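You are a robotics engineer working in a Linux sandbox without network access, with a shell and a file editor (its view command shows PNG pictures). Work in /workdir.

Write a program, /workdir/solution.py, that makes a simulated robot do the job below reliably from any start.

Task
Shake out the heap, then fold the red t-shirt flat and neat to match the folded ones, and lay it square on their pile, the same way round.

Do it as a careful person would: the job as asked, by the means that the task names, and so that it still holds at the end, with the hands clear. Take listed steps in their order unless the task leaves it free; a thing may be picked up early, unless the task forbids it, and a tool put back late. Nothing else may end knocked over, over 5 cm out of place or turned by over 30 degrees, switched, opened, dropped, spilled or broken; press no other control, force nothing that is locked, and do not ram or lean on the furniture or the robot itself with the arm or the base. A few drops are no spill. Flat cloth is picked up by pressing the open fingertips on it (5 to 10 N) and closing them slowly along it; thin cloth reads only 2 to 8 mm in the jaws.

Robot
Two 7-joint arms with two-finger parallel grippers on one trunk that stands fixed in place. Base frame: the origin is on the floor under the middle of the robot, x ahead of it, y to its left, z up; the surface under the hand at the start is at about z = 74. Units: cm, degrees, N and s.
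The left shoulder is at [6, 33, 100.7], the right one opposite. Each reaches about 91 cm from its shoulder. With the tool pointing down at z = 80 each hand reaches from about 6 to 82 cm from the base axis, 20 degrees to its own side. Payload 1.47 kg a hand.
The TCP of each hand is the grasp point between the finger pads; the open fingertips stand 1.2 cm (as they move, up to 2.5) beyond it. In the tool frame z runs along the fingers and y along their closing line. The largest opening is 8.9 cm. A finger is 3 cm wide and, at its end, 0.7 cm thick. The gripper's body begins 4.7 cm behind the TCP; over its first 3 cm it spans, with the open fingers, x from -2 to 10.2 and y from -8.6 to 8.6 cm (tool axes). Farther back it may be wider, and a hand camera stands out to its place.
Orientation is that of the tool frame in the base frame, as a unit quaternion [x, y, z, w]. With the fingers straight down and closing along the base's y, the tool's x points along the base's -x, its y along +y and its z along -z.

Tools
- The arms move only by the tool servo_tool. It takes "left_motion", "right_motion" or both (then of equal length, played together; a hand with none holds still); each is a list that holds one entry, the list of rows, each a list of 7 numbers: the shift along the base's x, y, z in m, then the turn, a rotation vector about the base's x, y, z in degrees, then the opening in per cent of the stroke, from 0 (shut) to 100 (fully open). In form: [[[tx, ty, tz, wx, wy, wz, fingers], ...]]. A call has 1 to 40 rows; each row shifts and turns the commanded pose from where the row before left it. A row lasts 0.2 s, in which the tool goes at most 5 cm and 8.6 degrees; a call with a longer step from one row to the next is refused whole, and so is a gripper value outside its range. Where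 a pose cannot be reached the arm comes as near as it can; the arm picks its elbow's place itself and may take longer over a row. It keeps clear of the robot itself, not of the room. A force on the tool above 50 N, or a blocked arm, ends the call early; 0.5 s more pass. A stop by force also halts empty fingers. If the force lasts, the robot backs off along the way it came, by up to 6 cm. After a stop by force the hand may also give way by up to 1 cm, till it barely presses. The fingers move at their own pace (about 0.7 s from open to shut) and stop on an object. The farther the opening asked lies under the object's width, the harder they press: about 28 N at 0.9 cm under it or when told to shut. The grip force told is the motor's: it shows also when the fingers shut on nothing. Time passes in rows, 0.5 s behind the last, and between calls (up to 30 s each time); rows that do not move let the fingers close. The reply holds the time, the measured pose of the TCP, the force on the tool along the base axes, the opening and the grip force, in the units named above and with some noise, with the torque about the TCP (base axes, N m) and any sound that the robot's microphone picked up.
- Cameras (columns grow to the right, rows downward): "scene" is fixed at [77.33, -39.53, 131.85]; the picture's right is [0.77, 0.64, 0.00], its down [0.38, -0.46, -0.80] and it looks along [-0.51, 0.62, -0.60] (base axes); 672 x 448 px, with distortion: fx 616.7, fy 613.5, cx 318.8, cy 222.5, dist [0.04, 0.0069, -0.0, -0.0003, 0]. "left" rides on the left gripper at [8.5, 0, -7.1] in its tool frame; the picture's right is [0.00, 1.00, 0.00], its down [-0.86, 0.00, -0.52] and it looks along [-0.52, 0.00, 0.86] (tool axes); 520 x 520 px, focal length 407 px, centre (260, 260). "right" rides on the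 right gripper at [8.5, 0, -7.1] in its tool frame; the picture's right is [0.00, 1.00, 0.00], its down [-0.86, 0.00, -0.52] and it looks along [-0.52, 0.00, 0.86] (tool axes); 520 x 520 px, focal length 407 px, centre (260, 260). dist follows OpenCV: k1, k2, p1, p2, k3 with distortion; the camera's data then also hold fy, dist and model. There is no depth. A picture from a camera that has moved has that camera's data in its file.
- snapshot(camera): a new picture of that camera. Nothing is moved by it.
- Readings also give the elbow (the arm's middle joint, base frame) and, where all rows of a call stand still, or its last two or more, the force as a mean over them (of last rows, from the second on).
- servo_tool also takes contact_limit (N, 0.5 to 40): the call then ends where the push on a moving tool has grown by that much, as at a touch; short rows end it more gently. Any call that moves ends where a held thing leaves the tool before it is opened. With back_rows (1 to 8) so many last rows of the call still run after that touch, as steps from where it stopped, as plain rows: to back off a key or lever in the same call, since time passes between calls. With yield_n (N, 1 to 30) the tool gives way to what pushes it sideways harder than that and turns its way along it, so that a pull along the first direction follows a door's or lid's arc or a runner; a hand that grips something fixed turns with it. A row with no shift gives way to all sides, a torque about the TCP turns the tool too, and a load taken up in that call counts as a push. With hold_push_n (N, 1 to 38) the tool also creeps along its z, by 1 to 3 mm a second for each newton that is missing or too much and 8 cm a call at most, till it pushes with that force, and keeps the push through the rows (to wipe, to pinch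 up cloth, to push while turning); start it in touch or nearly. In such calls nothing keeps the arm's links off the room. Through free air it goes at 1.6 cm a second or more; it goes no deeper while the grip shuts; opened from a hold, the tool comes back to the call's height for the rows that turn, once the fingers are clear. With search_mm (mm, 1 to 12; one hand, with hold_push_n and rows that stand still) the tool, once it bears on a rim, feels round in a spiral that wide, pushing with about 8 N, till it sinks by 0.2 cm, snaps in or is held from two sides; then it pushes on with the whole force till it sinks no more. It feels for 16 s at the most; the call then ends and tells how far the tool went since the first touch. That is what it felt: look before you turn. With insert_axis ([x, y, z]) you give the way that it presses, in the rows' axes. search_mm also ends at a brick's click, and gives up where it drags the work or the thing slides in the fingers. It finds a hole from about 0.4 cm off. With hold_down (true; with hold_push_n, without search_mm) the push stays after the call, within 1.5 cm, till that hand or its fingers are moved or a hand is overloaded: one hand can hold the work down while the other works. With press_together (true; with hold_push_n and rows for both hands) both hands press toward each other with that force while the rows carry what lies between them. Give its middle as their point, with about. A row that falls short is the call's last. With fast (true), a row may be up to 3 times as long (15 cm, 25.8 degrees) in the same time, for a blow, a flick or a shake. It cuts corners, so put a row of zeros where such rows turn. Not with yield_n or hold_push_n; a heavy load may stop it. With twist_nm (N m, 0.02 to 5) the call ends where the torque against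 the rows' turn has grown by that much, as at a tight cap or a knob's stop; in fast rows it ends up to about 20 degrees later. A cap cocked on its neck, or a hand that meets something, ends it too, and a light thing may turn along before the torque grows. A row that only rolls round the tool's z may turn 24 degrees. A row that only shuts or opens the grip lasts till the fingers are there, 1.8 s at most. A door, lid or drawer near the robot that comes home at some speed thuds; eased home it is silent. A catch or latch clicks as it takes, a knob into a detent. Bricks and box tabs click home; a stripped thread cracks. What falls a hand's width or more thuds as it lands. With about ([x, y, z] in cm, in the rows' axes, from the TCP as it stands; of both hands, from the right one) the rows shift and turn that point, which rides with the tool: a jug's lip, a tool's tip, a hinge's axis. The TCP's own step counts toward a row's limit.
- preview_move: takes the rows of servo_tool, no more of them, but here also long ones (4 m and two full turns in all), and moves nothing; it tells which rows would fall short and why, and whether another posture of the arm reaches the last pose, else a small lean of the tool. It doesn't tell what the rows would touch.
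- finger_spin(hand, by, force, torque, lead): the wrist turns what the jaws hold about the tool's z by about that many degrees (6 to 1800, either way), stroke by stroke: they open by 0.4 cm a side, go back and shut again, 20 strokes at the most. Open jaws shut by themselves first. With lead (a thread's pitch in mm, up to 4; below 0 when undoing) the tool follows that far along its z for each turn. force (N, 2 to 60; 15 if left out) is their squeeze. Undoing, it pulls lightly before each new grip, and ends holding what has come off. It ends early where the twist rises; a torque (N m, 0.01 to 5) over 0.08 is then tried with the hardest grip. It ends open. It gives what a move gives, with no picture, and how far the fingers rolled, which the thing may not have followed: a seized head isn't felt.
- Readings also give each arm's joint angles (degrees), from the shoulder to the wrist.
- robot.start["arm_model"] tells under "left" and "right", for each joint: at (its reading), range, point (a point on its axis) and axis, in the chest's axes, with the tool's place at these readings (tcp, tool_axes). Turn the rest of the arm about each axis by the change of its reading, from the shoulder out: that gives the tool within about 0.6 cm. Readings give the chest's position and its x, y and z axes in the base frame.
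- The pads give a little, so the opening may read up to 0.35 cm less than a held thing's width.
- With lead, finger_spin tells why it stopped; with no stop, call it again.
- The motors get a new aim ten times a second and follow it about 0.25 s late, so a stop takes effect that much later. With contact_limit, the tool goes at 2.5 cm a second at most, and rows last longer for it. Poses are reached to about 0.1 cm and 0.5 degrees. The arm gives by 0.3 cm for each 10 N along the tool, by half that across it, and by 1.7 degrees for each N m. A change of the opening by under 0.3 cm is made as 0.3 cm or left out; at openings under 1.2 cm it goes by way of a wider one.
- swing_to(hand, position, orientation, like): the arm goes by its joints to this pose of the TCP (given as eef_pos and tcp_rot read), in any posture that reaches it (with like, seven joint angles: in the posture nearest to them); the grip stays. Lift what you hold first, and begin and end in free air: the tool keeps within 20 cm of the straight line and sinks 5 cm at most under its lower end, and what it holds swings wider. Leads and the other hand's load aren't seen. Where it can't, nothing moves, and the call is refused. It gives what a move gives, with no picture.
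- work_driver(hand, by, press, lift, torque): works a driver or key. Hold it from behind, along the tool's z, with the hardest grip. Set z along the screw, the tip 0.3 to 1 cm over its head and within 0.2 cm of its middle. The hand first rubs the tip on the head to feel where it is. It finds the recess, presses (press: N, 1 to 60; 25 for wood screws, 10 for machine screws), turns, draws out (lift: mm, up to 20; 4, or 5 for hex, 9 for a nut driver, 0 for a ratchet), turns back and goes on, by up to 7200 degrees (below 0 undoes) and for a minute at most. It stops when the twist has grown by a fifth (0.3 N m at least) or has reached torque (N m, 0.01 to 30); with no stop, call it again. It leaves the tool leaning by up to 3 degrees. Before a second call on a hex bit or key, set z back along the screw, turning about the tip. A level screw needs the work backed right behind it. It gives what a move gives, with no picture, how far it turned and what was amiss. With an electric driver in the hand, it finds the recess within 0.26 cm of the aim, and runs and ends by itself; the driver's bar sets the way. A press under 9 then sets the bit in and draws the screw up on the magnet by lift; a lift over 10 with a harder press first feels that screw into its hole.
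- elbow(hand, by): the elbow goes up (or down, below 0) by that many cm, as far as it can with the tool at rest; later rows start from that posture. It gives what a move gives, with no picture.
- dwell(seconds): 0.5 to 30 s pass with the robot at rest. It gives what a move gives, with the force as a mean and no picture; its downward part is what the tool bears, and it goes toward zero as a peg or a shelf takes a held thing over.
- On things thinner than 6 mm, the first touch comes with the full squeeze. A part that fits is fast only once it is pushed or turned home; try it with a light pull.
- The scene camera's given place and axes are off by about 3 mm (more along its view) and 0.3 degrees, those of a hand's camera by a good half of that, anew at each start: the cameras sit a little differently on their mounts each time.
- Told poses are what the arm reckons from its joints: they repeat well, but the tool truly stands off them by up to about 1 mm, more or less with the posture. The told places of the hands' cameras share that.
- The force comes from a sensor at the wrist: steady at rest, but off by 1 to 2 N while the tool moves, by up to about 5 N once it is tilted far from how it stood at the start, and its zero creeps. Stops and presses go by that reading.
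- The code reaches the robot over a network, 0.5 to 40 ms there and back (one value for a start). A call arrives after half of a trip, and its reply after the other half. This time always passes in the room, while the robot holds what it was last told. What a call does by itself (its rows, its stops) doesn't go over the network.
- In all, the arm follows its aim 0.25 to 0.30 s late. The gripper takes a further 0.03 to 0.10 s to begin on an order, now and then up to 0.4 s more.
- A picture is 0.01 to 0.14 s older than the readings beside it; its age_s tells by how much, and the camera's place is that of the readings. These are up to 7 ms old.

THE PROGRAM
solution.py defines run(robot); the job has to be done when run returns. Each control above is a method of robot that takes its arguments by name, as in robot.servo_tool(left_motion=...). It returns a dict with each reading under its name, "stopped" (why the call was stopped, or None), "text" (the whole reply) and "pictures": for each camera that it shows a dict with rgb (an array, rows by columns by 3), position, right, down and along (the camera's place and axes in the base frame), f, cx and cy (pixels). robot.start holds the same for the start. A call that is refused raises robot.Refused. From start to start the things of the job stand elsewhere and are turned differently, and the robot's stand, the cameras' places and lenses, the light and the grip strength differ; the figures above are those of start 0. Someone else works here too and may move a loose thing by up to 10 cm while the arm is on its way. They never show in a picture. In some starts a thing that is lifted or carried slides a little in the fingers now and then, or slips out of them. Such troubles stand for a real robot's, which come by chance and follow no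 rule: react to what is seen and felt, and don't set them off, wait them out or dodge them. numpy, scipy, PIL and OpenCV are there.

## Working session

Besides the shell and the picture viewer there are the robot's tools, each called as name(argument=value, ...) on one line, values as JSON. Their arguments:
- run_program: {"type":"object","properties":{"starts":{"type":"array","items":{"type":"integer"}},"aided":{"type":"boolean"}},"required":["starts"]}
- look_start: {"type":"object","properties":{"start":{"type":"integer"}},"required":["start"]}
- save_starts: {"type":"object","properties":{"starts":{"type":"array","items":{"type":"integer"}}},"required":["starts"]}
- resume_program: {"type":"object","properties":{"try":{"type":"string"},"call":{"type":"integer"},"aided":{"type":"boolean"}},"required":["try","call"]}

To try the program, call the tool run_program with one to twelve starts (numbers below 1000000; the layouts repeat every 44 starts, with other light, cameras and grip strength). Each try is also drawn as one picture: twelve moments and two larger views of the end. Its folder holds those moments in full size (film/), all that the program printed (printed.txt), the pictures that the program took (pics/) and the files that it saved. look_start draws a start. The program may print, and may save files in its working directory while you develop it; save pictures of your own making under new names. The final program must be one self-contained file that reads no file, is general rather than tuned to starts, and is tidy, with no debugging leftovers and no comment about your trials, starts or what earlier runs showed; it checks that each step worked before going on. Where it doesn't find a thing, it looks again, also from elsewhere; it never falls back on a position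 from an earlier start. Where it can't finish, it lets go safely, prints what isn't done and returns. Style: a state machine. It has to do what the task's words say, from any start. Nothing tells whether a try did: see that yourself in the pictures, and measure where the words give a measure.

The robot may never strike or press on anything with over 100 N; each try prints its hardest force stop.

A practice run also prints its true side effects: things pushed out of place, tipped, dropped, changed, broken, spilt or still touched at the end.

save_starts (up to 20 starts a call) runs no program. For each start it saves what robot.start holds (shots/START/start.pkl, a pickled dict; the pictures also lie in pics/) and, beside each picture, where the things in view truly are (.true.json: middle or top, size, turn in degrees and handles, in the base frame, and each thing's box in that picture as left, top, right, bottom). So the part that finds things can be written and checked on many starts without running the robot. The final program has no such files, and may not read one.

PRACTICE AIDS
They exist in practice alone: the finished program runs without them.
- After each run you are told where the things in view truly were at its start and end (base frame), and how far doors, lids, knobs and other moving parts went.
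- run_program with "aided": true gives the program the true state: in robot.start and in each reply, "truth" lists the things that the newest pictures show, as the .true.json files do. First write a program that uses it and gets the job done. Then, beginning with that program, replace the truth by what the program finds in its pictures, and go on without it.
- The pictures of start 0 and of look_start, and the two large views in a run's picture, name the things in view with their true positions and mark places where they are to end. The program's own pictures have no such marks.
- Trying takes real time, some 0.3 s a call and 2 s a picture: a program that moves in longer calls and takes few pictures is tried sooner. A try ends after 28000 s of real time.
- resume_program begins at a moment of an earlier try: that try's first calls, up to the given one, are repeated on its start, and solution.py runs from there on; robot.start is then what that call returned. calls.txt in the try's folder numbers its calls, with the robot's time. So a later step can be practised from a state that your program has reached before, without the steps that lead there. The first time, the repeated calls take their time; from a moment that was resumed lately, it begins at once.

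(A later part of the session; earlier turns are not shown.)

```bash
cd /workdir; cat src/lib.py
```

```text
import numpy as np
import cv2
from scipy import ndimage
from scipy.spatial import cKDTree
from scipy.spatial.transform import Rotation as Rot

SIDES = ('left', 'right')
OTHER = {'left': 'right', 'right': 'left'}
SIGN = {'left': 1.0, 'right': -1.0}
TABLE_Z = 74.0
STROKE = 8.9
FINGERS_DOWN = Rot.from_quat([1, 0, 0, 0])


def vec(*v):
    return np.array(v, float)


def unit(v):
    return np.asarray(v, float) / max(np.linalg.norm(v), 1e-9)


def at(xy, z):
    return vec(xy[0], xy[1], z)


def perp(v):
    return vec(-v[1], v[0])


def heading(v):
    return float(np.degrees(np.arctan2(v[1], v[0])))


def direction(deg):
    return vec(np.cos(np.radians(deg)), np.sin(np.radians(deg)))


def wrap(deg):
    return (deg + 180.0) % 360.0 - 180.0


def aim(azimuth=0.0, tilt=0.0, spin=0.0):
    """Fingers down, then leaning by tilt toward the azimuth, with the camera on top."""
    return Rot.from_euler('ZYZ', [azimuth, -tilt, spin], degrees=True) * FINGERS_DOWN


def tip_length(opening):
    """How far the fingertips stand beyond the TCP at an opening in cm."""
    return np.sqrt(5.5 ** 2 - (opening / 2 - 0.87) ** 2) - 3.0


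def shoulder(side):
    return vec(6, 33 * SIGN[side], 100.7)


def stretch(side, p, rot):
    """Distance from the shoulder to the wrist for a pose; the arm is straight at 65 cm."""
    z = rot.apply([0, 0, 1])
    d = p - 24.7 * z - shoulder(side)
    along = d @ z
    return float(np.hypot(np.linalg.norm(d - along * z) - 7.6, along))


class Hands:
    """Moves the two hands along paths of poses."""

    def __init__(self, robot):
        self.robot = robot
        self.state = dict(robot.start)
        self.opening = {s: (self.width(s) if self.state[s + '_finger_force'] < 5 else 0.0) for s in SIDES}

    def pos(self, side):
        return np.array(self.state[side + '_eef_pos'], float)

    def rot(self, side):
        return Rot.from_quat(self.state[side + '_tcp_rot'])

    def force(self, side):
        return np.array(self.state[side + '_force'], float)

    def width(self, side):
        return float(self.state[side + '_grip_width'])

    def call(self, name, **arguments):
        reply = getattr(self.robot, name)(**arguments)
        self.state.update(reply)
        return reply

    def picture(self, camera):
        return self.call('snapshot', camera=camera)['pictures'][camera]

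    def play(self, poses, **options):
        """poses: for each hand a list of (position, rotation, opening), one for each row."""
        rows = {}
        for side, track in poses.items():
            p, q = self.pos(side), self.rot(side)
            rows[side] = []
            for position, rotation, opening in track:
                turn = (rotation * q.inv()).as_rotvec(degrees=True)
                percent = np.clip(100 * opening / STROKE, 0, 100)
                rows[side].append([float(v) for v in (*((position - p) / 100), *turn, percent)])
                p, q = position, rotation
            self.opening[side] = track[-1][2]
        for first in range(0, len(rows[side]), 40):
            reply = self.call('servo_tool', **{s + '_motion': [r[first:first + 40]] for s, r in rows.items()}, **options)
            if reply['stopped']:
                return False
        return True

    def follow(self, paths, step=4.8, rest=0, **options):
        """paths: for each hand equally many waypoints (position, rotation[, opening]); None keeps a value."""
        turn = 24.0 if options.get('fast') else 8.2
        now = {s: (self.pos(s), self.rot(s), self.opening[s]) for s in paths}
        poses = {s: [] for s in paths}
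        for points in zip(*paths.values()):
            goal, count = {}, 1
            for side, point in zip(paths, points):
                point = list(point) + [None] * (3 - len(point))
                p, q, w = (old if new is None else new for old, new in zip(now[side], point))
                goal[side] = (np.array(p, float), q, w)
                angle = np.degrees((q * now[side][1].inv()).magnitude())
                count = max(count, int(np.ceil(np.linalg.norm(p - now[side][0]) / step)), int(np.ceil(angle / turn)))
            for side, (p, q, w) in goal.items():
                p0, q0, _ = now[side]
                axis = (q * q0.inv()).as_rotvec()
                poses[side] += [(p0 + t * (p - p0), Rot.from_rotvec(t * axis) * q0, w) for t in np.arange(1, count + 1) / count]
            now = goal
        for side in poses:
            poses[side] += [now[side]] * rest
        done = self.play(poses, **options)
        return done and all(np.linalg.norm(self.pos(s) - now[s][0]) < 1.5 for s in paths)


# ---------------------------------------------------------------- pictures

CELL = 0.25
X0, X1, Y0, Y1 = 5.0, 105.0, -85.0, 75.0
GRID_X = np.arange(X0, X1, CELL)
GRID_Y = np.arange(Y0, Y1, CELL)
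FINGER_OUTLINE = np.array([(0, 385), (52, 308), (104, 308), (124, 395), (80, 520), (0, 520)])


def project(pic, points):
    d = np.asarray(points, float) - pic['position']
    depth = np.maximum(d @ pic['along'], 1e-3)
    u, v = d @ pic['right'] / depth, d @ pic['down'] / depth
    if 'dist' in pic:
        r2 = u * u + v * v
        gain = 1 + pic['dist'][0] * r2 + pic['dist'][1] * r2 * r2
        u, v = u * gain, v * gain
    return pic['cx'] + pic['f'] * u, pic['cy'] + pic.get('fy', pic['f']) * v


def redness(rgb):
    rgb = rgb.astype(np.float32)
    return (rgb[..., 0] - rgb[..., 1]) / (rgb[..., 0] + rgb[..., 1] + 12)


def plan_view(pictures, z):
    """The pictures of the hand cameras as one map of the plane at height z (rows: x, columns: y)."""
    grid = np.stack(np.broadcast_arrays(GRID_X[:, None], GRID_Y[None, :], z), -1)
    colour = np.zeros(grid.shape, np.uint8)
    best = np.zeros(grid.shape[:2], np.float32)
    for pic in pictures:
        clear = np.ones(pic['rgb'].shape[:2], np.uint8)
        cv2.fillPoly(clear, [FINGER_OUTLINE, FINGER_OUTLINE * (-1, 1) + (520, 0)], 0)
        u, v = (c.astype(np.float32) for c in project(pic, grid))
        seen = cv2.remap(clear, u, v, cv2.INTER_NEAREST)
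        score = seen / np.linalg.norm(grid - pic['position'], axis=-1)
        better = score > best
        colour[better] = cv2.remap(pic['rgb'], u, v, cv2.INTER_LINEAR, borderMode=cv2.BORDER_REPLICATE)[better]
        best = np.maximum(best, score)
    return colour, best > 0


def cell_points(mask):
    i, j = np.nonzero(mask)
    return np.stack([GRID_X[i], GRID_Y[j]], 1)


def blobs(mask, least=20.0):
    """Connected parts of a map mask of at least so many square cm, the largest first."""
    count, labels, stats, _ = cv2.connectedComponentsWithStats(mask.astype(np.uint8), connectivity=4)
    order = [k for k in np.argsort(-stats[:, 4]) if k and stats[k, 4] * CELL ** 2 >= least]
    return [labels == k for k in order]


def cells(points):
    points = np.atleast_2d(points)
    i = np.clip(np.round((points[:, 0] - X0) / CELL).astype(int), 0, len(GRID_X) - 1)
    j = np.clip(np.round((points[:, 1] - Y0) / CELL).astype(int), 0, len(GRID_Y) - 1)
    return i, j


def polygon_mask(points, margin=0.0):
    mask = np.zeros((len(GRID_X), len(GRID_Y)), np.uint8)
    i, j = cells(points)
    cv2.fillPoly(mask, [np.stack([j, i], 1)], 1)
    return grown(mask, margin)


def grown(mask, margin):
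    return cv2.distanceTransform((mask == 0).astype(np.uint8), cv2.DIST_L2, 3) * CELL <= margin


def normals_of(ring, reach):
    tangent = np.roll(ring, -reach, 0) - np.roll(ring, reach, 0)
    turning = np.sign(np.sum(ring[:, 0] * tangent[:, 1] - ring[:, 1] * tangent[:, 0]))
    return turning * tangent[:, ::-1] * (1, -1) / np.maximum(np.linalg.norm(tangent, axis=1, keepdims=True), 1e-6)


def rim(mask, known):
    """Points of a blob's outline and their outward normals, where the map shows what lies beyond."""
    contour = max(cv2.findContours(mask.astype(np.uint8), cv2.RETR_EXTERNAL, cv2.CHAIN_APPROX_NONE)[0], key=len)[:, 0]
    ring = ndimage.uniform_filter1d(np.stack([GRID_X[contour[:, 1]], GRID_Y[contour[:, 0]]], 1), 3, axis=0, mode='wrap')
    normals = normals_of(ring, 4)
    ring = ring + normals * CELL / 2
    keep = known[cells(ring + 0.6 * normals)] & (np.arange(len(ring)) % 2 == 0)
    return ring[keep], normals[keep]


class Frame:
    """A garment's place on the table: its first axis points to the collar, its second to the left of that."""

    def __init__(self, origin, angle):
        self.origin, self.angle = np.array(origin, float), wrap(angle)
        self.up = direction(angle)
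        self.axes = np.stack([self.up, perp(self.up)])

    def world(self, points):
        return self.origin + np.asarray(points, float) @ self.axes

    def local(self, points):
        return (np.asarray(points, float) - self.origin) @ self.axes.T


class Outline:
    """A symmetric garment outline, given by its left half, that can be fitted to the rim of a blob."""

    def __init__(self, half):
        half = np.array(half, float)
        self.corners = np.vstack([half, half[-2:0:-1] * (1, -1)])
        closed = np.vstack([self.corners, self.corners[:1]])
        run = np.r_[0, np.cumsum(np.linalg.norm(np.diff(closed, axis=0), axis=1))]
        steps = np.arange(0, run[-1], 0.5)
        self.points = np.stack([np.interp(steps, run, closed[:, k]) for k in (0, 1)], 1)
        self.normals = normals_of(self.points, 2)
        self.tree = cKDTree(np.hstack([self.points, 2.5 * self.normals]))

    def guesses(self, points, normals, count=8):
        """The frames for which most pairs of like-directed outline points vote."""
        points, normals = points[::3], normals[::3]
        found = []
        for angle in range(0, 360, 5):
            axes = Frame((0, 0), angle).axes
            i, j = np.nonzero(normals @ (self.normals[::3] @ axes).T > 0.95)
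            shift = points[i] - self.points[::3][j] @ axes
            low = shift.min(0)
            index = ((shift - low) / 1.5).astype(int)
            votes = np.zeros(index.max(0) + 1, np.float32)
            np.add.at(votes, tuple(index.T), 1)
            votes = cv2.GaussianBlur(votes, (3, 3), 0.8)
            peak = np.unravel_index(votes.argmax(), votes.shape)
            found.append((votes.max(), Frame(low + 1.5 * (np.array(peak) + 0.5), angle)))
        chosen = []
        for _, frame in sorted(found, key=lambda item: -item[0]):
            if all(abs(wrap(frame.angle - other.angle)) > 12 for other in chosen):
                chosen.append(frame)
        return chosen[:count]

    def refine(self, frame, points, normals, weights=1.0):
        for scale in (2.5, 2.0, 1.5, 1.2, 1.0, 0.8, 0.8, 0.8):
            local = frame.local(points)
            distance, k = self.tree.query(np.hstack([local, 2.5 * normals @ frame.axes.T]))
            n = self.normals[k]
            w = np.sqrt(np.exp(-0.5 * (distance / (1.5 * scale)) ** 2) * weights)
            design = np.column_stack([n, local[:, 0] * n[:, 1] - local[:, 1] * n[:, 0]]) * w[:, None]
            error = np.sum((local - self.points[k]) * n, 1) * w
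            step = np.linalg.solve(design.T @ design + np.diag([0.1, 0.1, 10.0]), design.T @ error)
            frame = Frame(frame.world(step[:2]), frame.angle + np.degrees(step[2]))
        return frame

    def misses(self, frame, points, normals):
        """For each point of the outline, how far it is from a rim point that faces the same way."""
        tree = cKDTree(np.hstack([frame.local(points), 2.5 * normals @ frame.axes.T]))
        return tree.query(np.hstack([self.points, 2.5 * self.normals]))[0]

    def fit(self, mask, known, outside_cost=0.15):
        """The best frame, and a score: cm of matched outline less a cost for cloth outside it."""
        points, normals = rim(mask, known)
        best = (None, -np.inf)
        for frame in self.guesses(points, normals):
            frame = self.refine(frame, points, normals)
            matched = 0.5 * np.sum(np.exp(-0.5 * (self.misses(frame, points, normals) / 1.3) ** 2))
            outside = np.sum(mask & ~polygon_mask(frame.world(self.corners), 2.0)) * CELL ** 2
            best = max(best, (frame, matched - outside_cost * outside), key=lambda item: item[1])
        return best


# Outlines in cm. The shirt's origin is between the tips of its collar, a folded one's at its middle.
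SHIRT_LENGTH, BODY_HALF = 63.5, 24.3
SHIRT = Outline([(-1.7, 0), (-1.3, 4), (0, 7.5), (-1.9, 9.2), (-6.6, 20.3), (-17.2, 37), (-29.8, 29.4),
                 (-28.4, BODY_HALF), (-SHIRT_LENGTH, BODY_HALF), (-SHIRT_LENGTH, 0)])
FOLDED = Outline([(15.9, 0), (16.2, 4), (17.4, 7.2), (16.0, 8.7), (14.7, 13.7), (-17.4, 13.3), (-17.9, 0)])
PILE_Z = 77.7


class Table:
    """The near, far and left edges of the table top."""

    def __init__(self, pictures):
        colour, seen = plan_view(pictures, TABLE_Z)
        light = np.where(seen & (redness(colour) < 0.22), colour[..., 2].astype(float), np.nan)
        self.near = self.edge(light[:, (GRID_Y > 14) & (GRID_Y < 40)], GRID_X, 14, 45, +1)
        self.far = self.edge(light[:, (GRID_Y > 0) & (GRID_Y < 40)], GRID_X, self.near + 45, self.near + 68, -1)
        rows = (GRID_X > self.near + 22) & (GRID_X < self.far - 3)
        self.left = self.edge(light[rows].T, GRID_Y, 30, 72, -1)

    @staticmethod
    def edge(light, axis, low, high, sign):
        change = np.nan_to_num(sign * (light[4:] - light[:-4]) / (light[4:] + light[:-4] + 30)).mean(1)
        where = axis[2:-2]
        return float(where[np.argmax(np.where((where > low) & (where < high), change, -np.inf))])

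    def region(self, margin):
        x, y = GRID_X[:, None], GRID_Y[None, :]
        return (x > self.near - margin) & (x < self.far + 3) & (y < self.left + margin)


def red_blobs(colour, region, least):
    red = (redness(cv2.GaussianBlur(colour, (3, 3), 0.6)) > 0.25) & region
    return blobs(ndimage.binary_fill_holes(ndimage.binary_opening(red)), least)
```

```bash
cd /workdir; cat src/job.py; cat src/dev.py; cat src/main.py; cat build.sh; ls runs; ls runs/007_start0
```

```text
# ---------------------------------------------------------------- the job

REACH = 60.5
FOLD_WIDTH, FOLD_LENGTH = 28.0, 36.3


class Slipped(Exception):
    """A hand came up empty or lost the cloth."""


def leaning(side, p, yaw, least=0.0):
    """The tool turned to yaw, leaning away from its shoulder just enough to reach p."""
    azimuth = heading(p[:2] - shoulder(side)[:2])
    for tilt in np.arange(least, 121, 4):
        rot = aim(azimuth, tilt, yaw - azimuth)
        if stretch(side, p, rot) < REACH:
            return rot
    return aim(azimuth, np.degrees(np.arctan2(np.linalg.norm(p[:2] - shoulder(side)[:2]), shoulder(side)[2] - p[2])), yaw - azimuth)


def pinch_stance(side, xy, closing, later_turn=0.0):
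    """Yaw and lean that put both fingertips down at xy, closing as nearly as reach allows along closing."""
    outward = heading(xy - shoulder(side)[:2])
    options = []
    for flip in (90, -90):
        for twist in range(-90, 91, 10):
            yaw = heading(closing) + flip + twist
            spin = wrap(yaw - outward)
            wind = max(abs(spin), abs(wrap(yaw - outward) + later_turn))
            for tilt in range(0, 61, 10):
                if wind < 150 and stretch(side, at(xy, 80), aim(yaw, tilt)) < REACH + 1:
                    options.append((abs(twist) + 0.5 * tilt + 0.05 * wind, outward + spin, tilt))
                    break
    return min(options)[1:] if options else (outward, 60)


class View:
    """What the hand cameras show of the shirt."""

    def __init__(self, pictures, table, pile):
        self.colour, seen = plan_view(pictures, TABLE_Z + 0.4)
        self.known = seen & table.region(8) & ~polygon_mask(pile.world(FOLDED.corners), 3.0)
        parts = red_blobs(self.colour, self.known, 40)
        self.mask = parts[0] if parts else None
        self.points = cell_points(self.mask) if parts else None

    def tip(self, score):
        """A place to pinch just inside the end of the cloth that scores highest, and the way that end points."""
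        end = self.points[np.argmax(score)]
        way = unit(end - self.points[np.linalg.norm(self.points - end, axis=1) < 8].mean(0))
        return end - 2.7 * way, way

    def print_area(self):
        inner = ~grown(~self.mask, 1.0)
        return np.sum(inner & (redness(self.colour) < 0.2)) * CELL ** 2


class Job:
    def __init__(self, robot):
        self.hands = Hands(robot)
        self.table = self.pile = self.view = self.frame = None
        self.yaw = {s: 0.0 for s in SIDES}

    # ---- looking

    def lookout(self, side):
        near, left = (self.table.near, self.table.left) if self.table else (27.0, 52.0)
        return vec(near + 17, left - (22 if side == 'left' else 60), 133), aim(0, 40), STROKE

    def look(self):
        self.hands.follow({s: [self.lookout(s)] for s in SIDES})
        self.view = View([self.hands.picture(s) for s in SIDES], self.table, self.pile)
        return self.view

    def find_pile(self, picture):
        colour, seen = plan_view([picture], PILE_Z)
        fits = [FOLDED.fit(m, seen, 0.01) for m in red_blobs(colour, self.table.region(0), 500)]
        frame, score = max(fits, key=lambda item: item[1], default=(None, 0))
        print('pile', frame.origin, frame.angle, score)
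        return frame if score > 60 else None

    def free_middle(self):
        """The middle of the free stretch of table between the pile and the table's left edge."""
        right = max(self.pile.world(FOLDED.corners)[:, 1].max(), self.table.left - 80)
        return (self.table.left + right) / 2

    # ---- handling

    def pinch(self, spots, opening=5.0, later_turn=0.0, floor=TABLE_Z):
        """spots: for each hand the place and the closing direction. Presses the fingertips down and shuts them."""
        hands, paths = self.hands, {}
        for side, (xy, closing) in spots.items():
            self.yaw[side], tilt = pinch_stance(side, xy, closing, later_turn)
            rot = aim(self.yaw[side], tilt)
            low = at(xy, floor + 0.9 + 1.5 * np.sin(np.radians(tilt))) - tip_length(opening) * rot.apply([0, 0, 1])
            above = low + vec(0, 0, 12)
            paths[side] = [(above, leaning(side, above, self.yaw[side], tilt), opening), (low + vec(0, 0, 4), rot), (low, rot)]
        hands.follow(paths)
        rest = {s: hands.force(s)[2] for s in spots}
        press = dict(hold_push_n=7.0, insert_axis=[0, 0, -1])
        for _ in range(4):
            hands.follow({s: [(None, None)] for s in spots}, rest=3, **press)
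            if all(hands.force(s)[2] - rest[s] > 4 for s in spots):
                break
        widths = np.linspace(opening, 0, 6)[1:]
        hands.play({s: [(hands.pos(s) + vec(0, 0, 0.04 * (k + 1)), hands.rot(s), w) for k, w in enumerate(widths)] for s in spots}, **press)

    def carry(self, paths, **options):
        """paths: for each hand the waypoints of its grip, with a least lean as an optional fourth number."""
        self.hands.follow({s: [(vec(*p[:3]), leaning(s, vec(*p[:3]), self.yaw[s], *p[3:])) for p in points] for s, points in paths.items()}, **options)
        if any(self.hands.width(s) < 0.08 for s in paths):
            raise Slipped

    def carry_line(self, middles, span, **options):
        """Carries the held edge, which runs along y, through the given places of its middle."""
        self.carry({s: [vec(*m) + vec(0, SIGN[s] * span / 2, 0) for m in middles] for s in SIDES}, **options)

    def lift_line(self, middle, span):
        hands = self.hands
        self.carry({s: [hands.pos(s) + vec(0, 0, 9)] for s in SIDES})
        turn = wrap(90 - heading(hands.pos('left') - hands.pos('right')))
        for side in SIDES:
            self.yaw[side] += turn
        self.carry_line([middle], span)

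    def tighten(self, most):
        """Draws the hands apart till the cloth between them is taut; returns their distance."""
        hands = self.hands
        self.hands.follow({s: [(hands.pos(s) + vec(0, SIGN[s] * most / 2, 0), None)] for s in SIDES}, contact_limit=3.5)
        return float(np.linalg.norm(hands.pos('left') - hands.pos('right')))

    def shake(self, sides, times, depth=12.0):
        hands = self.hands
        hands.play({s: [(hands.pos(s) - vec(0, 0, dz), hands.rot(s), 0.0) for dz in (depth, 0) * times + (0,)] for s in sides}, fast=True)

    def let_go(self, sides, opening=4.5):
        hands = self.hands
        hands.follow({s: [(hands.pos(s) + vec(0, 0, 0.05), None, opening)] for s in sides}, rest=1)
        hands.follow({s: [(hands.pos(s) + vec(0, 0, 9) - 3 * hands.rot(s).apply([0, 0, 1]), None)] for s in sides})

    # ---- states

    def survey(self):
        hands = self.hands
        for side in SIDES:
            position, rot, _ = self.lookout(side)
            position[1] = 22 if side == 'left' else -42
            hands.call('swing_to', hand=side, position=position.tolist(), orientation=rot.as_quat().tolist(), like=[0, -20, 0, 90, 0, 70, 0])
        pictures = [hands.picture(s) for s in SIDES]
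        self.table = Table(pictures)
        print('table', vars(self.table))
        self.pile = self.find_pile(pictures[1])
        return 'shake_out'

    def shake_out(self):
        hands, table = self.hands, self.table
        view = self.look()
        middle = view.points.mean(0)
        spot, way = view.tip(np.linalg.norm(view.points - middle, axis=1))
        note(self, 'heap', spots=[spot])
        self.pinch({'right': (spot, perp(way))}, 6.0)
        x = float(np.clip(table.near + 20, 42, 49))
        y = self.free_middle() - 12
        self.carry({'right': [hands.pos('right') + vec(0, 0, 14)]})
        self.yaw['right'] = 30.0
        aside = vec(40, y + 50, 135)
        hands.follow({'left': [(aside, aim(0, 50))]})
        self.carry({'right': [at(spot, 112), (x, y, 162)]})
        self.shake(['right'], 3)
        self.carry({'right': [(x, y, 152), (x, y - 34, 116)]})
        hands.follow({'left': [(vec(x - 3, y + 14, 122), aim(0, 35))]})
        view = self.view = View([hands.picture('left')], table, self.pile)
        spot, way = view.tip(np.linalg.norm(view.points - hands.pos('right')[:2], axis=1))
        note(self, 'strip', spots=[spot])
        self.pinch({'left': (spot, perp(way))}, 6.0)
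        self.carry({'left': [hands.pos('left') + vec(0, 0, 15)]})
        self.yaw = {'left': 0.0, 'right': 0.0}
        y = self.free_middle()
        self.carry_line([(x + 4, y, 132)], 66)
        span = self.tighten(20) - 3
        print('span', span)
        self.carry_line([(x + 4, y, 132)], span)
        self.shake(SIDES, 2)
        end = max(table.near + 5, 30)
        y = min(y, table.left - 6 - span / 2)
        self.carry_line([(end + 43, y, 120), (end + 6, y, 86), (end, y, 80)], span)
        self.let_go(SIDES)
        return 'read'

    def read(self):
        view = self.look()
        self.frame, score = SHIRT.fit(view.mask, view.known)
        print('fit', self.frame.origin, self.frame.angle, score, 'print', view.print_area())
        note(self, 'read', polys=[self.frame.world(SHIRT.corners)])
        if abs(abs(self.frame.angle) - 90) < 15 and score > 110 and view.print_area() > 8:
            return 'fold_sides'
        return 'spread'

    def spread(self):
        view, frame, table = self.view, self.frame, self.table
        misses = SHIRT.misses(frame, *rim(view.mask, view.known))
        flank = min((1, -1), key=lambda k: np.minimum(misses[k * SHIRT.points[:, 1] > 14], 3).mean())
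        top = frame.world((-9.0, 19.3 * flank))
        corner = frame.world((-SHIRT_LENGTH, BODY_HALF * flank))
        along = (view.points - corner) @ unit(corner - frame.world((-35, 0)))
        hem, way = view.tip(along - 2 * np.maximum(np.linalg.norm(view.points - corner, axis=1) - 12, 0))
        note(self, 'spread', spots=[top, hem])
        collar_side = 'left' if top[1] > hem[1] else 'right'
        turn = wrap(90 - heading(SIGN[collar_side] * (top - hem)))
        self.pinch({collar_side: (top, perp(frame.up)), OTHER[collar_side]: (hem, perp(way))}, later_turn=turn)
        y = self.free_middle() - 3.5 * SIGN[collar_side]
        self.lift_line((42, y, 138), 46)
        span = self.tighten(14) - 1.5
        print('span', span)
        self.carry_line([(42, y, 138)], span)
        self.shake(SIDES, 2)
        start, end = max(table.near - 8, 26), min(table.far - 8, 79)
        self.carry_line([(start, y, 134), (start, y, 120), (end - 5, y, 83), (end, y, 78)], span)
        self.let_go(SIDES)
        return 'read'

    def fold_sides(self):
        view, frame, table, hands = self.view, self.frame, self.table, self.hands
        flank = -np.sign(perp(frame.up)[0])
        line = flank * FOLD_WIDTH / 2
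        local = frame.local(view.points)
        lane = local[np.abs(local[:, 1] - line) < 1.0, 0]
        top, hem = frame.world((lane.max() - 2.2, line)), frame.world((lane.min() + 2.2, line))
        print('lane', lane.max(), lane.min())
        note(self, 'fold', spots=[top, hem])
        collar_side = 'left' if top[1] > hem[1] else 'right'
        self.pinch({collar_side: (top, perp(frame.up)), OTHER[collar_side]: (hem, perp(frame.up))})
        span = float(np.linalg.norm(top - hem))
        y = self.free_middle() - 2 * SIGN[collar_side]
        end = max(table.near + 5, 32)
        turn = end + 40.5
        self.lift_line((turn - 42, y, 130), span)
        snap(self, 'scene', 'left', 'right')
        self.carry_line([(turn - 8, y, 103), (turn, y, 101)], span)
        snap(self, 'scene')
        self.carry_line([(turn - 12, y, 101)], span)
        snap(self, 'scene')
        self.carry_line([(turn - 26, y, 93), (end + 3, y, 81), (end, y, 77.5)], span)
        snap(self, 'scene')
        self.let_go(SIDES)
        self.look()
        note(self, 'strip')
        snap(self, 'scene')
        return 'done'

    def run(self, state='survey'):
        for _ in range(9):
            if state == 'done':
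                break
            print('STATE', state)
            try:
                state = getattr(self, state)()
            except Slipped:
                print('SLIPPED')
                snap(self, 'scene', 'left', 'right')
                return

# ---- development only
import time, pickle
np.set_printoptions(precision=1, suppress=True, linewidth=220)
T0 = time.time()
_call = Hands.call
_N = [0]
def _logged(self, name, **a):
    t = time.time(); c = self.state['clock']
    r = _call(self, name, **a)
    _N[0] += 1
    s = self.state
    if name == 'snapshot':
        print(f"#{_N[0]} snap {a['camera']}")
        pickle.dump({'pic': r['pictures'][a['camera']], 'truth': r.get('truth'), 'state': {k: v for k, v in s.items() if k not in ('pictures', 'text', 'arm_model')}}, open(f"s{_N[0]:03d}_{a['camera']}.pkl", 'wb'))
        return r
    n = max([len(v[0]) for k, v in a.items() if k.endswith('_motion')] or [0])
    o = {k: v for k, v in a.items() if not k.endswith('_motion') and name == 'servo_tool'}
    print(f"#{_N[0]} {name[:5]} n={n} {o or ''} t={s['clock']} (+{s['clock']-c:.1f}, wall {time.time()-t:.0f}/{time.time()-T0:.0f})", 'STOP ' + str(r['stopped']) if r.get('stopped') else '')
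    for h in SIDES:
        if h + '_motion' in a or a.get('hand') == h:
            print(f"     {h[0]} {self.pos(h)} F{self.force(h)} w{self.width(h)} j{np.round(s[h+'_joint angles']).astype(int)}")
    known = ('clock', 'left_', 'right_', 'chest', 'left joints allow', 'right joints allow')
    extra = [l for l in r['text'].split('\n') if not l.startswith(known)]
    if extra: print('     TEXT', ' | '.join(extra)[:400])
    return r
Hands.call = _logged
def truth(h):
    for t in h.state.get('truth') or []:
        if 'work' in t['name']: return t
def tell(h, tag=''):
    t = truth(h)
    print('==', tag, *([] if t is None else ['H', t['own_corners'][:2], 'S', t['own_corners'][2:], 'N', t['neck'], 'open', t['lies_open'], 'top', t['top_z']]))
def save_map(name, colour):
    cv2.imwrite(f'{_N[0]:03d}_{name}.png', colour[::-1, ::-1, ::-1])
def snap(job, *cams):
    for c in cams: job.hands.picture(c)
    tell(job.hands)
def note(job, name, polys=(), spots=(), colour=None):
    tell(job.hands, name)
    S = 2
    im = cv2.resize(job.view.colour if colour is None else colour, None, fx=S, fy=S, interpolation=cv2.INTER_CUBIC)
    px = lambda P: np.round(((np.atleast_2d(P) - (X0, Y0)) / CELL * S + (S - 1) / 2)[:, ::-1]).astype(int)
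    for P in polys: cv2.polylines(im, [px(P)], True, (0, 255, 0), 1)
    for p in spots: cv2.circle(im, tuple(int(v) for v in px(p)[0]), 4, (0, 255, 255), -1)
    t = job.table
    i0, i1 = max(int((t.near - 8 - X0) * 8), 0), int((t.far + 2 - X0) * 8)
    j1 = int((t.left + 6 - Y0) * 8); j0 = max(j1 - (1080 if name.startswith('p') else 720), 0)
    save_map(name, im[i0:i1, j0:j1])

def run(robot):
    Job(robot).run()
#!/bin/bash
cd /workdir; cat src/lib.py src/job.py src/dev.py ${1:-src/main.py} > solution.py; python3 -c "import solution"; date
002_start1
005_start0
006_start0
006_start1
007_start0
007_start1
007_start2
007_start9
007_heap.png
017_strip.png
031_read.png
031_spread.png
046_read.png
046_spread.png
060_read.png
060_spread.png
074_read.png
calls.txt
film
film.png
pics
printed.txt
s003_left.pkl
s004_right.pkl
s006_left.pkl
s007_right.pkl
s017_left.pkl
s030_left.pkl
s031_right.pkl
s045_left.pkl
s046_right.pkl
s059_left.pkl
s060_right.pkl
s073_left.pkl
s074_right.pkl
solution.py
```

```bash
cd /workdir; cat tmp/mont.py; ls runs/007_start1/*.png runs/007_start9/*.png; python3 tmp/mont.py 3 4 runs/007_start0/*_read.png runs/007_start1/*_read.png runs/007_start9/*_read.png
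```

```text
import sys, cv2, numpy as np, glob, os
def mont(files, h=400, W=2000, out='/workdir/tmp/m.png', label=True):
    ims=[]
    for f in files:
        im=cv2.imread(f) if isinstance(f,str) else f
        im=cv2.resize(im,(int(im.shape[1]*h/im.shape[0]),h),interpolation=cv2.INTER_AREA)
        if isinstance(f,str) and label: cv2.putText(im,f.split('runs/')[-1].replace('pics/','').replace('.png','').replace('start',''),(3,14),0,0.5,(0,255,255),1)
        ims.append(im)
    rows=[[]]
    for im in ims:
        if sum(i.shape[1] for i in rows[-1])+im.shape[1]>W: rows.append([])
        rows[-1].append(im)
    rows=[np.hstack(r) for r in rows]; w=max(r.shape[1] for r in rows)
    cv2.imwrite(out,np.vstack([np.pad(r,((0,0),(0,w-r.shape[1]),(0,0))) for r in rows]))
if __name__=='__main__':
    mont(sys.argv[3:],int(sys.argv[1]),int(sys.argv[2]))
runs/007_start1/007_heap.png
runs/007_start1/017_strip.png
runs/007_start1/031_read.png
runs/007_start1/031_spread.png
runs/007_start1/045_read.png
runs/007_start1/045_spread.png
runs/007_start1/059_read.png
runs/007_start1/059_spread.png
runs/007_start1/073_read.png
runs/007_start1/film.png
runs/007_start9/007_heap.png
runs/007_start9/017_strip.png
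runs/007_start9/031_read.png
runs/007_start9/031_spread.png
runs/007_start9/046_read.png
runs/007_start9/046_spread.png
runs/007_start9/061_read.png
runs/007_start9/061_spread.png
runs/007_start9/075_read.png
runs/007_start9/film.png
```

View /workdir/runs/007_start0/film.png

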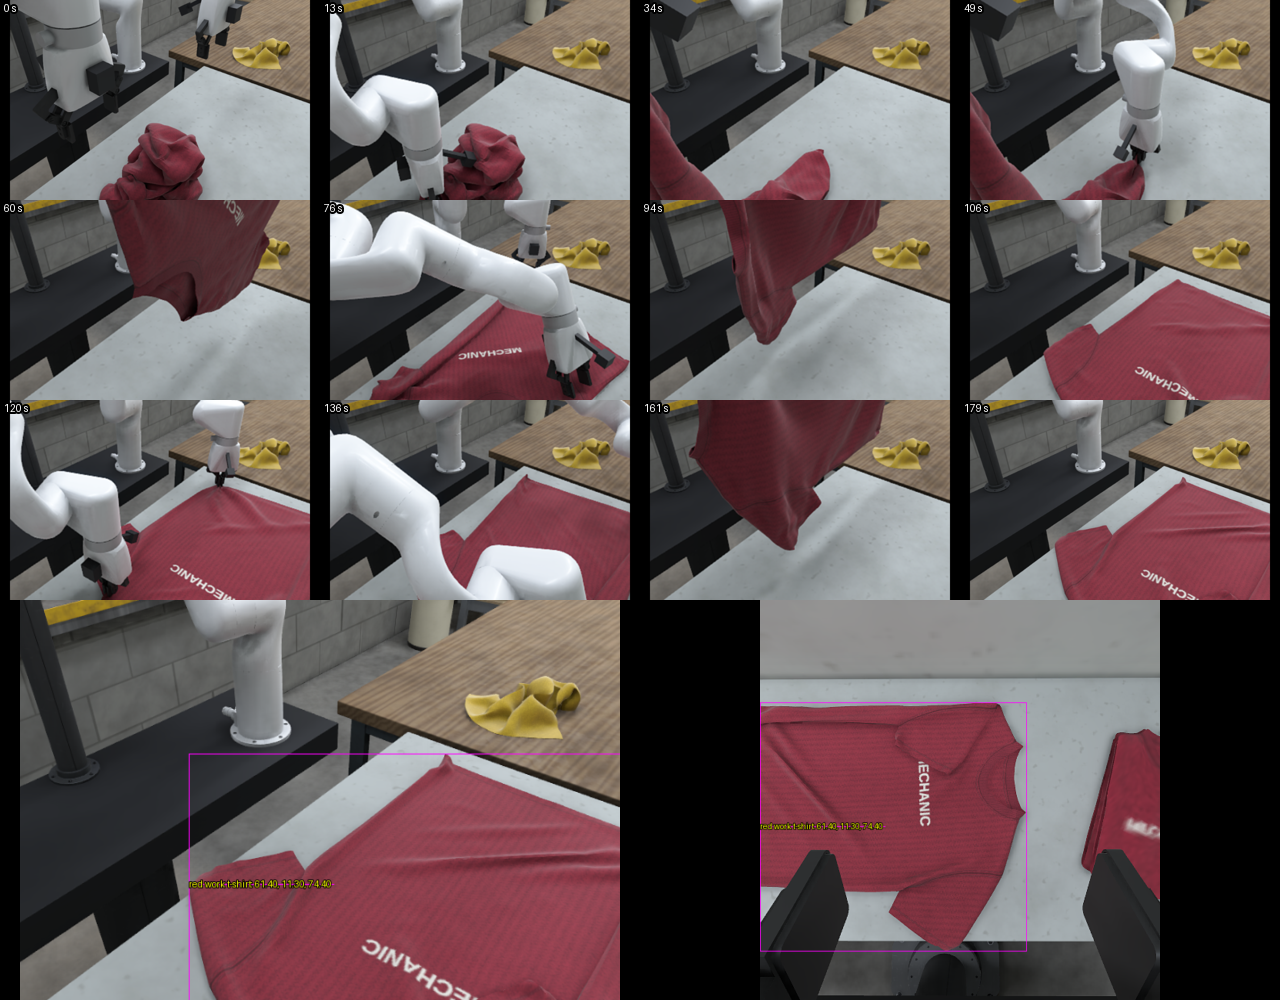

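```bash
cd /workdir; python3 tmp/mont.py 380 2000 runs/007_start0/*_read.png runs/007_start1/*_read.png runs/007_start9/*_read.png; grep -E "fit|span|==|STATE|table" runs/007_start{0,1,9}/printed.txt | cut -c1-220
```

```text
runs/007_start0/printed.txt:STATE survey
runs/007_start0/printed.txt:table {'near': 30.0, 'far': 89.25, 'left': 52.75}
runs/007_start0/printed.txt:STATE shake_out
runs/007_start0/printed.txt:== heap H [[41.3, -4.5, 74.3], [51.7, -1.9, 74.2]] S [[42.6, -16.2, 75.2], [43.8, 2.2, 74.1]] N [61.6, -6.9, 74.4] open 0.12 top 88.4
runs/007_start0/printed.txt:== strip H [[50.5, 6.8, 75.3], [53.6, -17.7, 76.8]] S [[47.4, -33.8, 114.0], [49.4, -12.7, 74.1]] N [45.4, -31.6, 85.2] open 0.16 top 116.6
runs/007_start0/printed.txt:span 70.1300198277014
runs/007_start0/printed.txt:STATE read
runs/007_start0/printed.txt:fit [ 63.4 -12.8] -45.79930994554218 115.48605748318238 print 34.625
runs/007_start0/printed.txt:== read H [[32.5, 49.0, 74.2], [63.1, 18.3, 74.2]] S [[35.3, -26.0, 74.6], [77.7, 22.3, 74.6]] N [61.5, -11.3, 74.2] open 0.57 top 78.0
runs/007_start0/printed.txt:STATE spread
runs/007_start0/printed.txt:== spread H [[32.5, 49.0, 74.2], [63.1, 18.3, 74.2]] S [[35.3, -26.0, 74.6], [77.7, 22.3, 74.6]] N [61.5, -11.3, 74.2] open 0.57 top 78.0
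runs/007_start0/printed.txt:span 57.720229651699256
runs/007_start0/printed.txt:STATE read
runs/007_start0/printed.txt:fit [ 64.1 -21. ] -82.59990035992755 87.7824317805411 print 34.1875
runs/007_start0/printed.txt:== read H [[80.7, 46.8, 74.5], [40.7, 45.3, 74.2]] S [[27.3, -8.3, 71.5], [70.4, -5.5, 74.1]] N [62.2, -18.9, 74.2] open 0.84 top 77.4
runs/007_start0/printed.txt:STATE spread
runs/007_start0/printed.txt:== spread H [[80.7, 46.8, 74.5], [40.7, 45.3, 74.2]] S [[27.3, -8.3, 71.5], [70.4, -5.5, 74.1]] N [62.2, -18.9, 74.2] open 0.84 top 77.4
runs/007_start0/printed.txt:span 58.58000416111837
runs/007_start0/printed.txt:STATE read
runs/007_start0/printed.txt:fit [ 66.5 -22.5] -83.6587784377908 78.1959835331225 print 0.0
runs/007_start0/printed.txt:== read H [[36.1, 44.6, 74.8], [79.0, 48.0, 75.1]] S [[65.0, -5.3, 75.8], [29.6, -10.3, 74.7]] N [65.9, -19.5, 74.2] open 0.85 top 76.8
runs/007_start0/printed.txt:STATE spread
runs/007_start0/printed.txt:== spread H [[36.1, 44.6, 74.8], [79.0, 48.0, 75.1]] S [[65.0, -5.3, 75.8], [29.6, -10.3, 74.7]] N [65.9, -19.5, 74.2] open 0.85 top 76.8
runs/007_start0/printed.txt:span 58.50014416649346
runs/007_start0/printed.txt:STATE read
runs/007_start0/printed.txt:fit [ 64. -22.] -90.62659128666037 79.94594716244265 print 30.125
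runs/007_start0/printed.txt:== read H [[77.9, 47.6, 74.7], [42.7, 47.1, 74.2]] S [[28.6, -6.1, 73.8], [66.8, -5.8, 74.9]] N [64.5, -18.9, 74.2] open 0.83 top 76.7
runs/007_start1/printed.txt:STATE survey
runs/007_start1/printed.txt:table {'near': 25.25, 'far': 84.75, 'left': 48.25}
runs/007_start1/printed.txt:STATE shake_out
runs/007_start1/printed.txt:== heap H [[56.7, -12.5, 74.3], [46.3, -15.1, 74.2]] S [[55.4, -0.7, 75.2], [54.2, -19.2, 74.1]] N [36.4, -10.1, 74.4] open 0.12 top 88.4
runs/007_start1/printed.txt:== strip H [[38.2, 0.9, 75.1], [37.8, -18.4, 75.5]] S [[47.2, -36.8, 113.5], [43.6, -13.7, 74.1]] N [44.0, -41.5, 85.2] open 0.19 top 116.3
runs/007_start1/printed.txt:span 67.60009206792863
runs/007_start1/printed.txt:STATE read
runs/007_start1/printed.txt:fit [ 51.8 -14. ] -48.98043713185061 108.05426511273332 print 26.6875
runs/007_start1/printed.txt:== read H [[31.6, 43.7, 74.9], [55.6, 14.7, 74.2]] S [[28.6, -27.7, 74.2], [67.3, 20.3, 74.1]] N [50.5, -12.5, 74.2] open 0.52 top 79.6
runs/007_start1/printed.txt:STATE spread
runs/007_start1/printed.txt:== spread H [[31.6, 43.7, 74.9], [55.6, 14.7, 74.2]] S [[28.6, -27.7, 74.2], [67.3, 20.3, 74.1]] N [50.5, -12.5, 74.2] open 0.52 top 79.6
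runs/007_start1/printed.txt:span 51.43024655147565
runs/007_start1/printed.txt:STATE read
runs/007_start1/printed.txt:fit [ 59.5 -22.8] -86.53608606579812 109.97861636467134 print 34.8125
runs/007_start1/printed.txt:== read H [[77.9, 35.8, 74.2], [45.0, 39.9, 74.2]] S [[23.4, -9.1, 74.4], [67.1, -5.5, 74.3]] N [59.6, -20.2, 74.2] open 0.77 top 78.6
runs/007_start1/printed.txt:STATE spread
runs/007_start1/printed.txt:== spread H [[77.9, 35.8, 74.2], [45.0, 39.9, 74.2]] S [[23.4, -9.1, 74.4], [67.1, -5.5, 74.3]] N [59.6, -20.2, 74.2] open 0.77 top 78.6
runs/007_start1/printed.txt:span 58.39
runs/007_start1/printed.txt:STATE read
runs/007_start1/printed.txt:fit [ 60.4 -23.5] -94.39406067286339 123.54141797787454 print 0.0
runs/007_start1/printed.txt:== read H [[42.8, 35.6, 77.7], [78.4, 40.0, 74.6]] S [[63.1, -12.0, 74.8], [25.9, -5.5, 74.7]] N [59.7, -21.9, 74.2] open 0.77 top 78.8
runs/007_start1/printed.txt:STATE spread
runs/007_start1/printed.txt:== spread H [[42.8, 35.6, 77.7], [78.4, 40.0, 74.6]] S [[63.1, -12.0, 74.8], [25.9, -5.5, 74.7]] N [59.7, -21.9, 74.2] open 0.77 top 78.8
runs/007_start1/printed.txt:span 53.96005860076241
runs/007_start1/printed.txt:STATE read
runs/007_start1/printed.txt:fit [ 62.5 -23.1] -91.60760302312559 100.77306594312488 print 25.6875
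runs/007_start1/printed.txt:== read H [[75.8, 36.8, 76.3], [47.0, 39.0, 74.2]] S [[26.2, -9.1, 74.3], [63.5, -7.0, 75.2]] N [62.2, -22.0, 74.2] open 0.77 top 77.6
runs/007_start9/printed.txt:STATE survey
runs/007_start9/printed.txt:table {'near': 34.5, 'far': 93.25, 'left': 47.75}
runs/007_start9/printed.txt:STATE shake_out
runs/007_start9/printed.txt:== heap H [[66.7, -12.5, 74.3], [56.3, -15.1, 74.2]] S [[65.4, -0.7, 75.2], [64.2, -19.2, 74.1]] N [46.4, -10.1, 74.4] open 0.12 top 88.4
runs/007_start9/printed.txt:== strip H [[43.8, 0.5, 75.3], [45.7, -18.1, 77.3]] S [[51.1, -37.3, 113.9], [47.2, -15.2, 74.1]] N [47.8, -42.7, 85.5] open 0.19 top 116.3
runs/007_start9/printed.txt:span 67.91061838681144
runs/007_start9/printed.txt:STATE read
runs/007_start9/printed.txt:fit [ 62.  -17.6] -49.082646975483016 116.17126181755347 print 32.125
runs/007_start9/printed.txt:== read H [[39.4, 44.7, 74.9], [62.8, 15.8, 74.1]] S [[40.1, -29.6, 76.2], [78.4, 17.0, 74.1]] N [60.4, -15.6, 74.2] open 0.55 top 78.3
runs/007_start9/printed.txt:STATE spread
runs/007_start9/printed.txt:== spread H [[39.4, 44.7, 74.9], [62.8, 15.8, 74.1]] S [[40.1, -29.6, 76.2], [78.4, 17.0, 74.1]] N [60.4, -15.6, 74.2] open 0.55 top 78.3
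runs/007_start9/printed.txt:span 55.63025205615673
runs/007_start9/printed.txt:STATE read
runs/007_start9/printed.txt:fit [54.8 40.7] 93.49529450281705 91.4490527472016 print 32.4375
runs/007_start9/printed.txt:== read H [[80.9, 40.3, 74.5], [47.7, 39.3, 74.2]] S [[31.6, -10.9, 67.2], [68.4, -8.9, 74.1]] N [62.1, -22.7, 74.2] open 0.78 top 77.6
runs/007_start9/printed.txt:STATE spread
runs/007_start9/printed.txt:== spread H [[80.9, 40.3, 74.5], [47.7, 39.3, 74.2]] S [[31.6, -10.9, 67.2], [68.4, -8.9, 74.1]] N [62.1, -22.7, 74.2] open 0.78 top 77.6
runs/007_start9/printed.txt:span 52.95030945733917
runs/007_start9/printed.txt:STATE read
runs/007_start9/printed.txt:fit [ 60.5 -25.1] -100.71886872807065 93.39825402550058 print 33.75
runs/007_start9/printed.txt:== read H [[74.8, 36.6, 75.7], [49.6, 41.5, 74.2]] S [[31.8, -8.0, 69.2], [66.2, -14.9, 75.0]] N [61.5, -23.6, 74.2] open 0.72 top 78.1
runs/007_start9/printed.txt:STATE spread
runs/007_start9/printed.txt:== spread H [[74.8, 36.6, 75.7], [49.6, 41.5, 74.2]] S [[31.8, -8.0, 69.2], [66.2, -14.9, 75.0]] N [61.5, -23.6, 74.2] open 0.72 top 78.1
runs/007_start9/printed.txt:span 56.19014647233962
runs/007_start9/printed.txt:STATE read
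runs/007_start9/printed.txt:fit [56.7 39.8] 91.04260258296785 63.26649179717321 print 0.0
runs/007_start9/printed.txt:== read H [[35.8, 38.9, 74.2], [77.4, 40.9, 74.8]] S [[67.1, -12.1, 75.4], [31.4, -13.9, 67.8]] N [62.3, -26.1, 74.2] open 0.86 top 76.0
```

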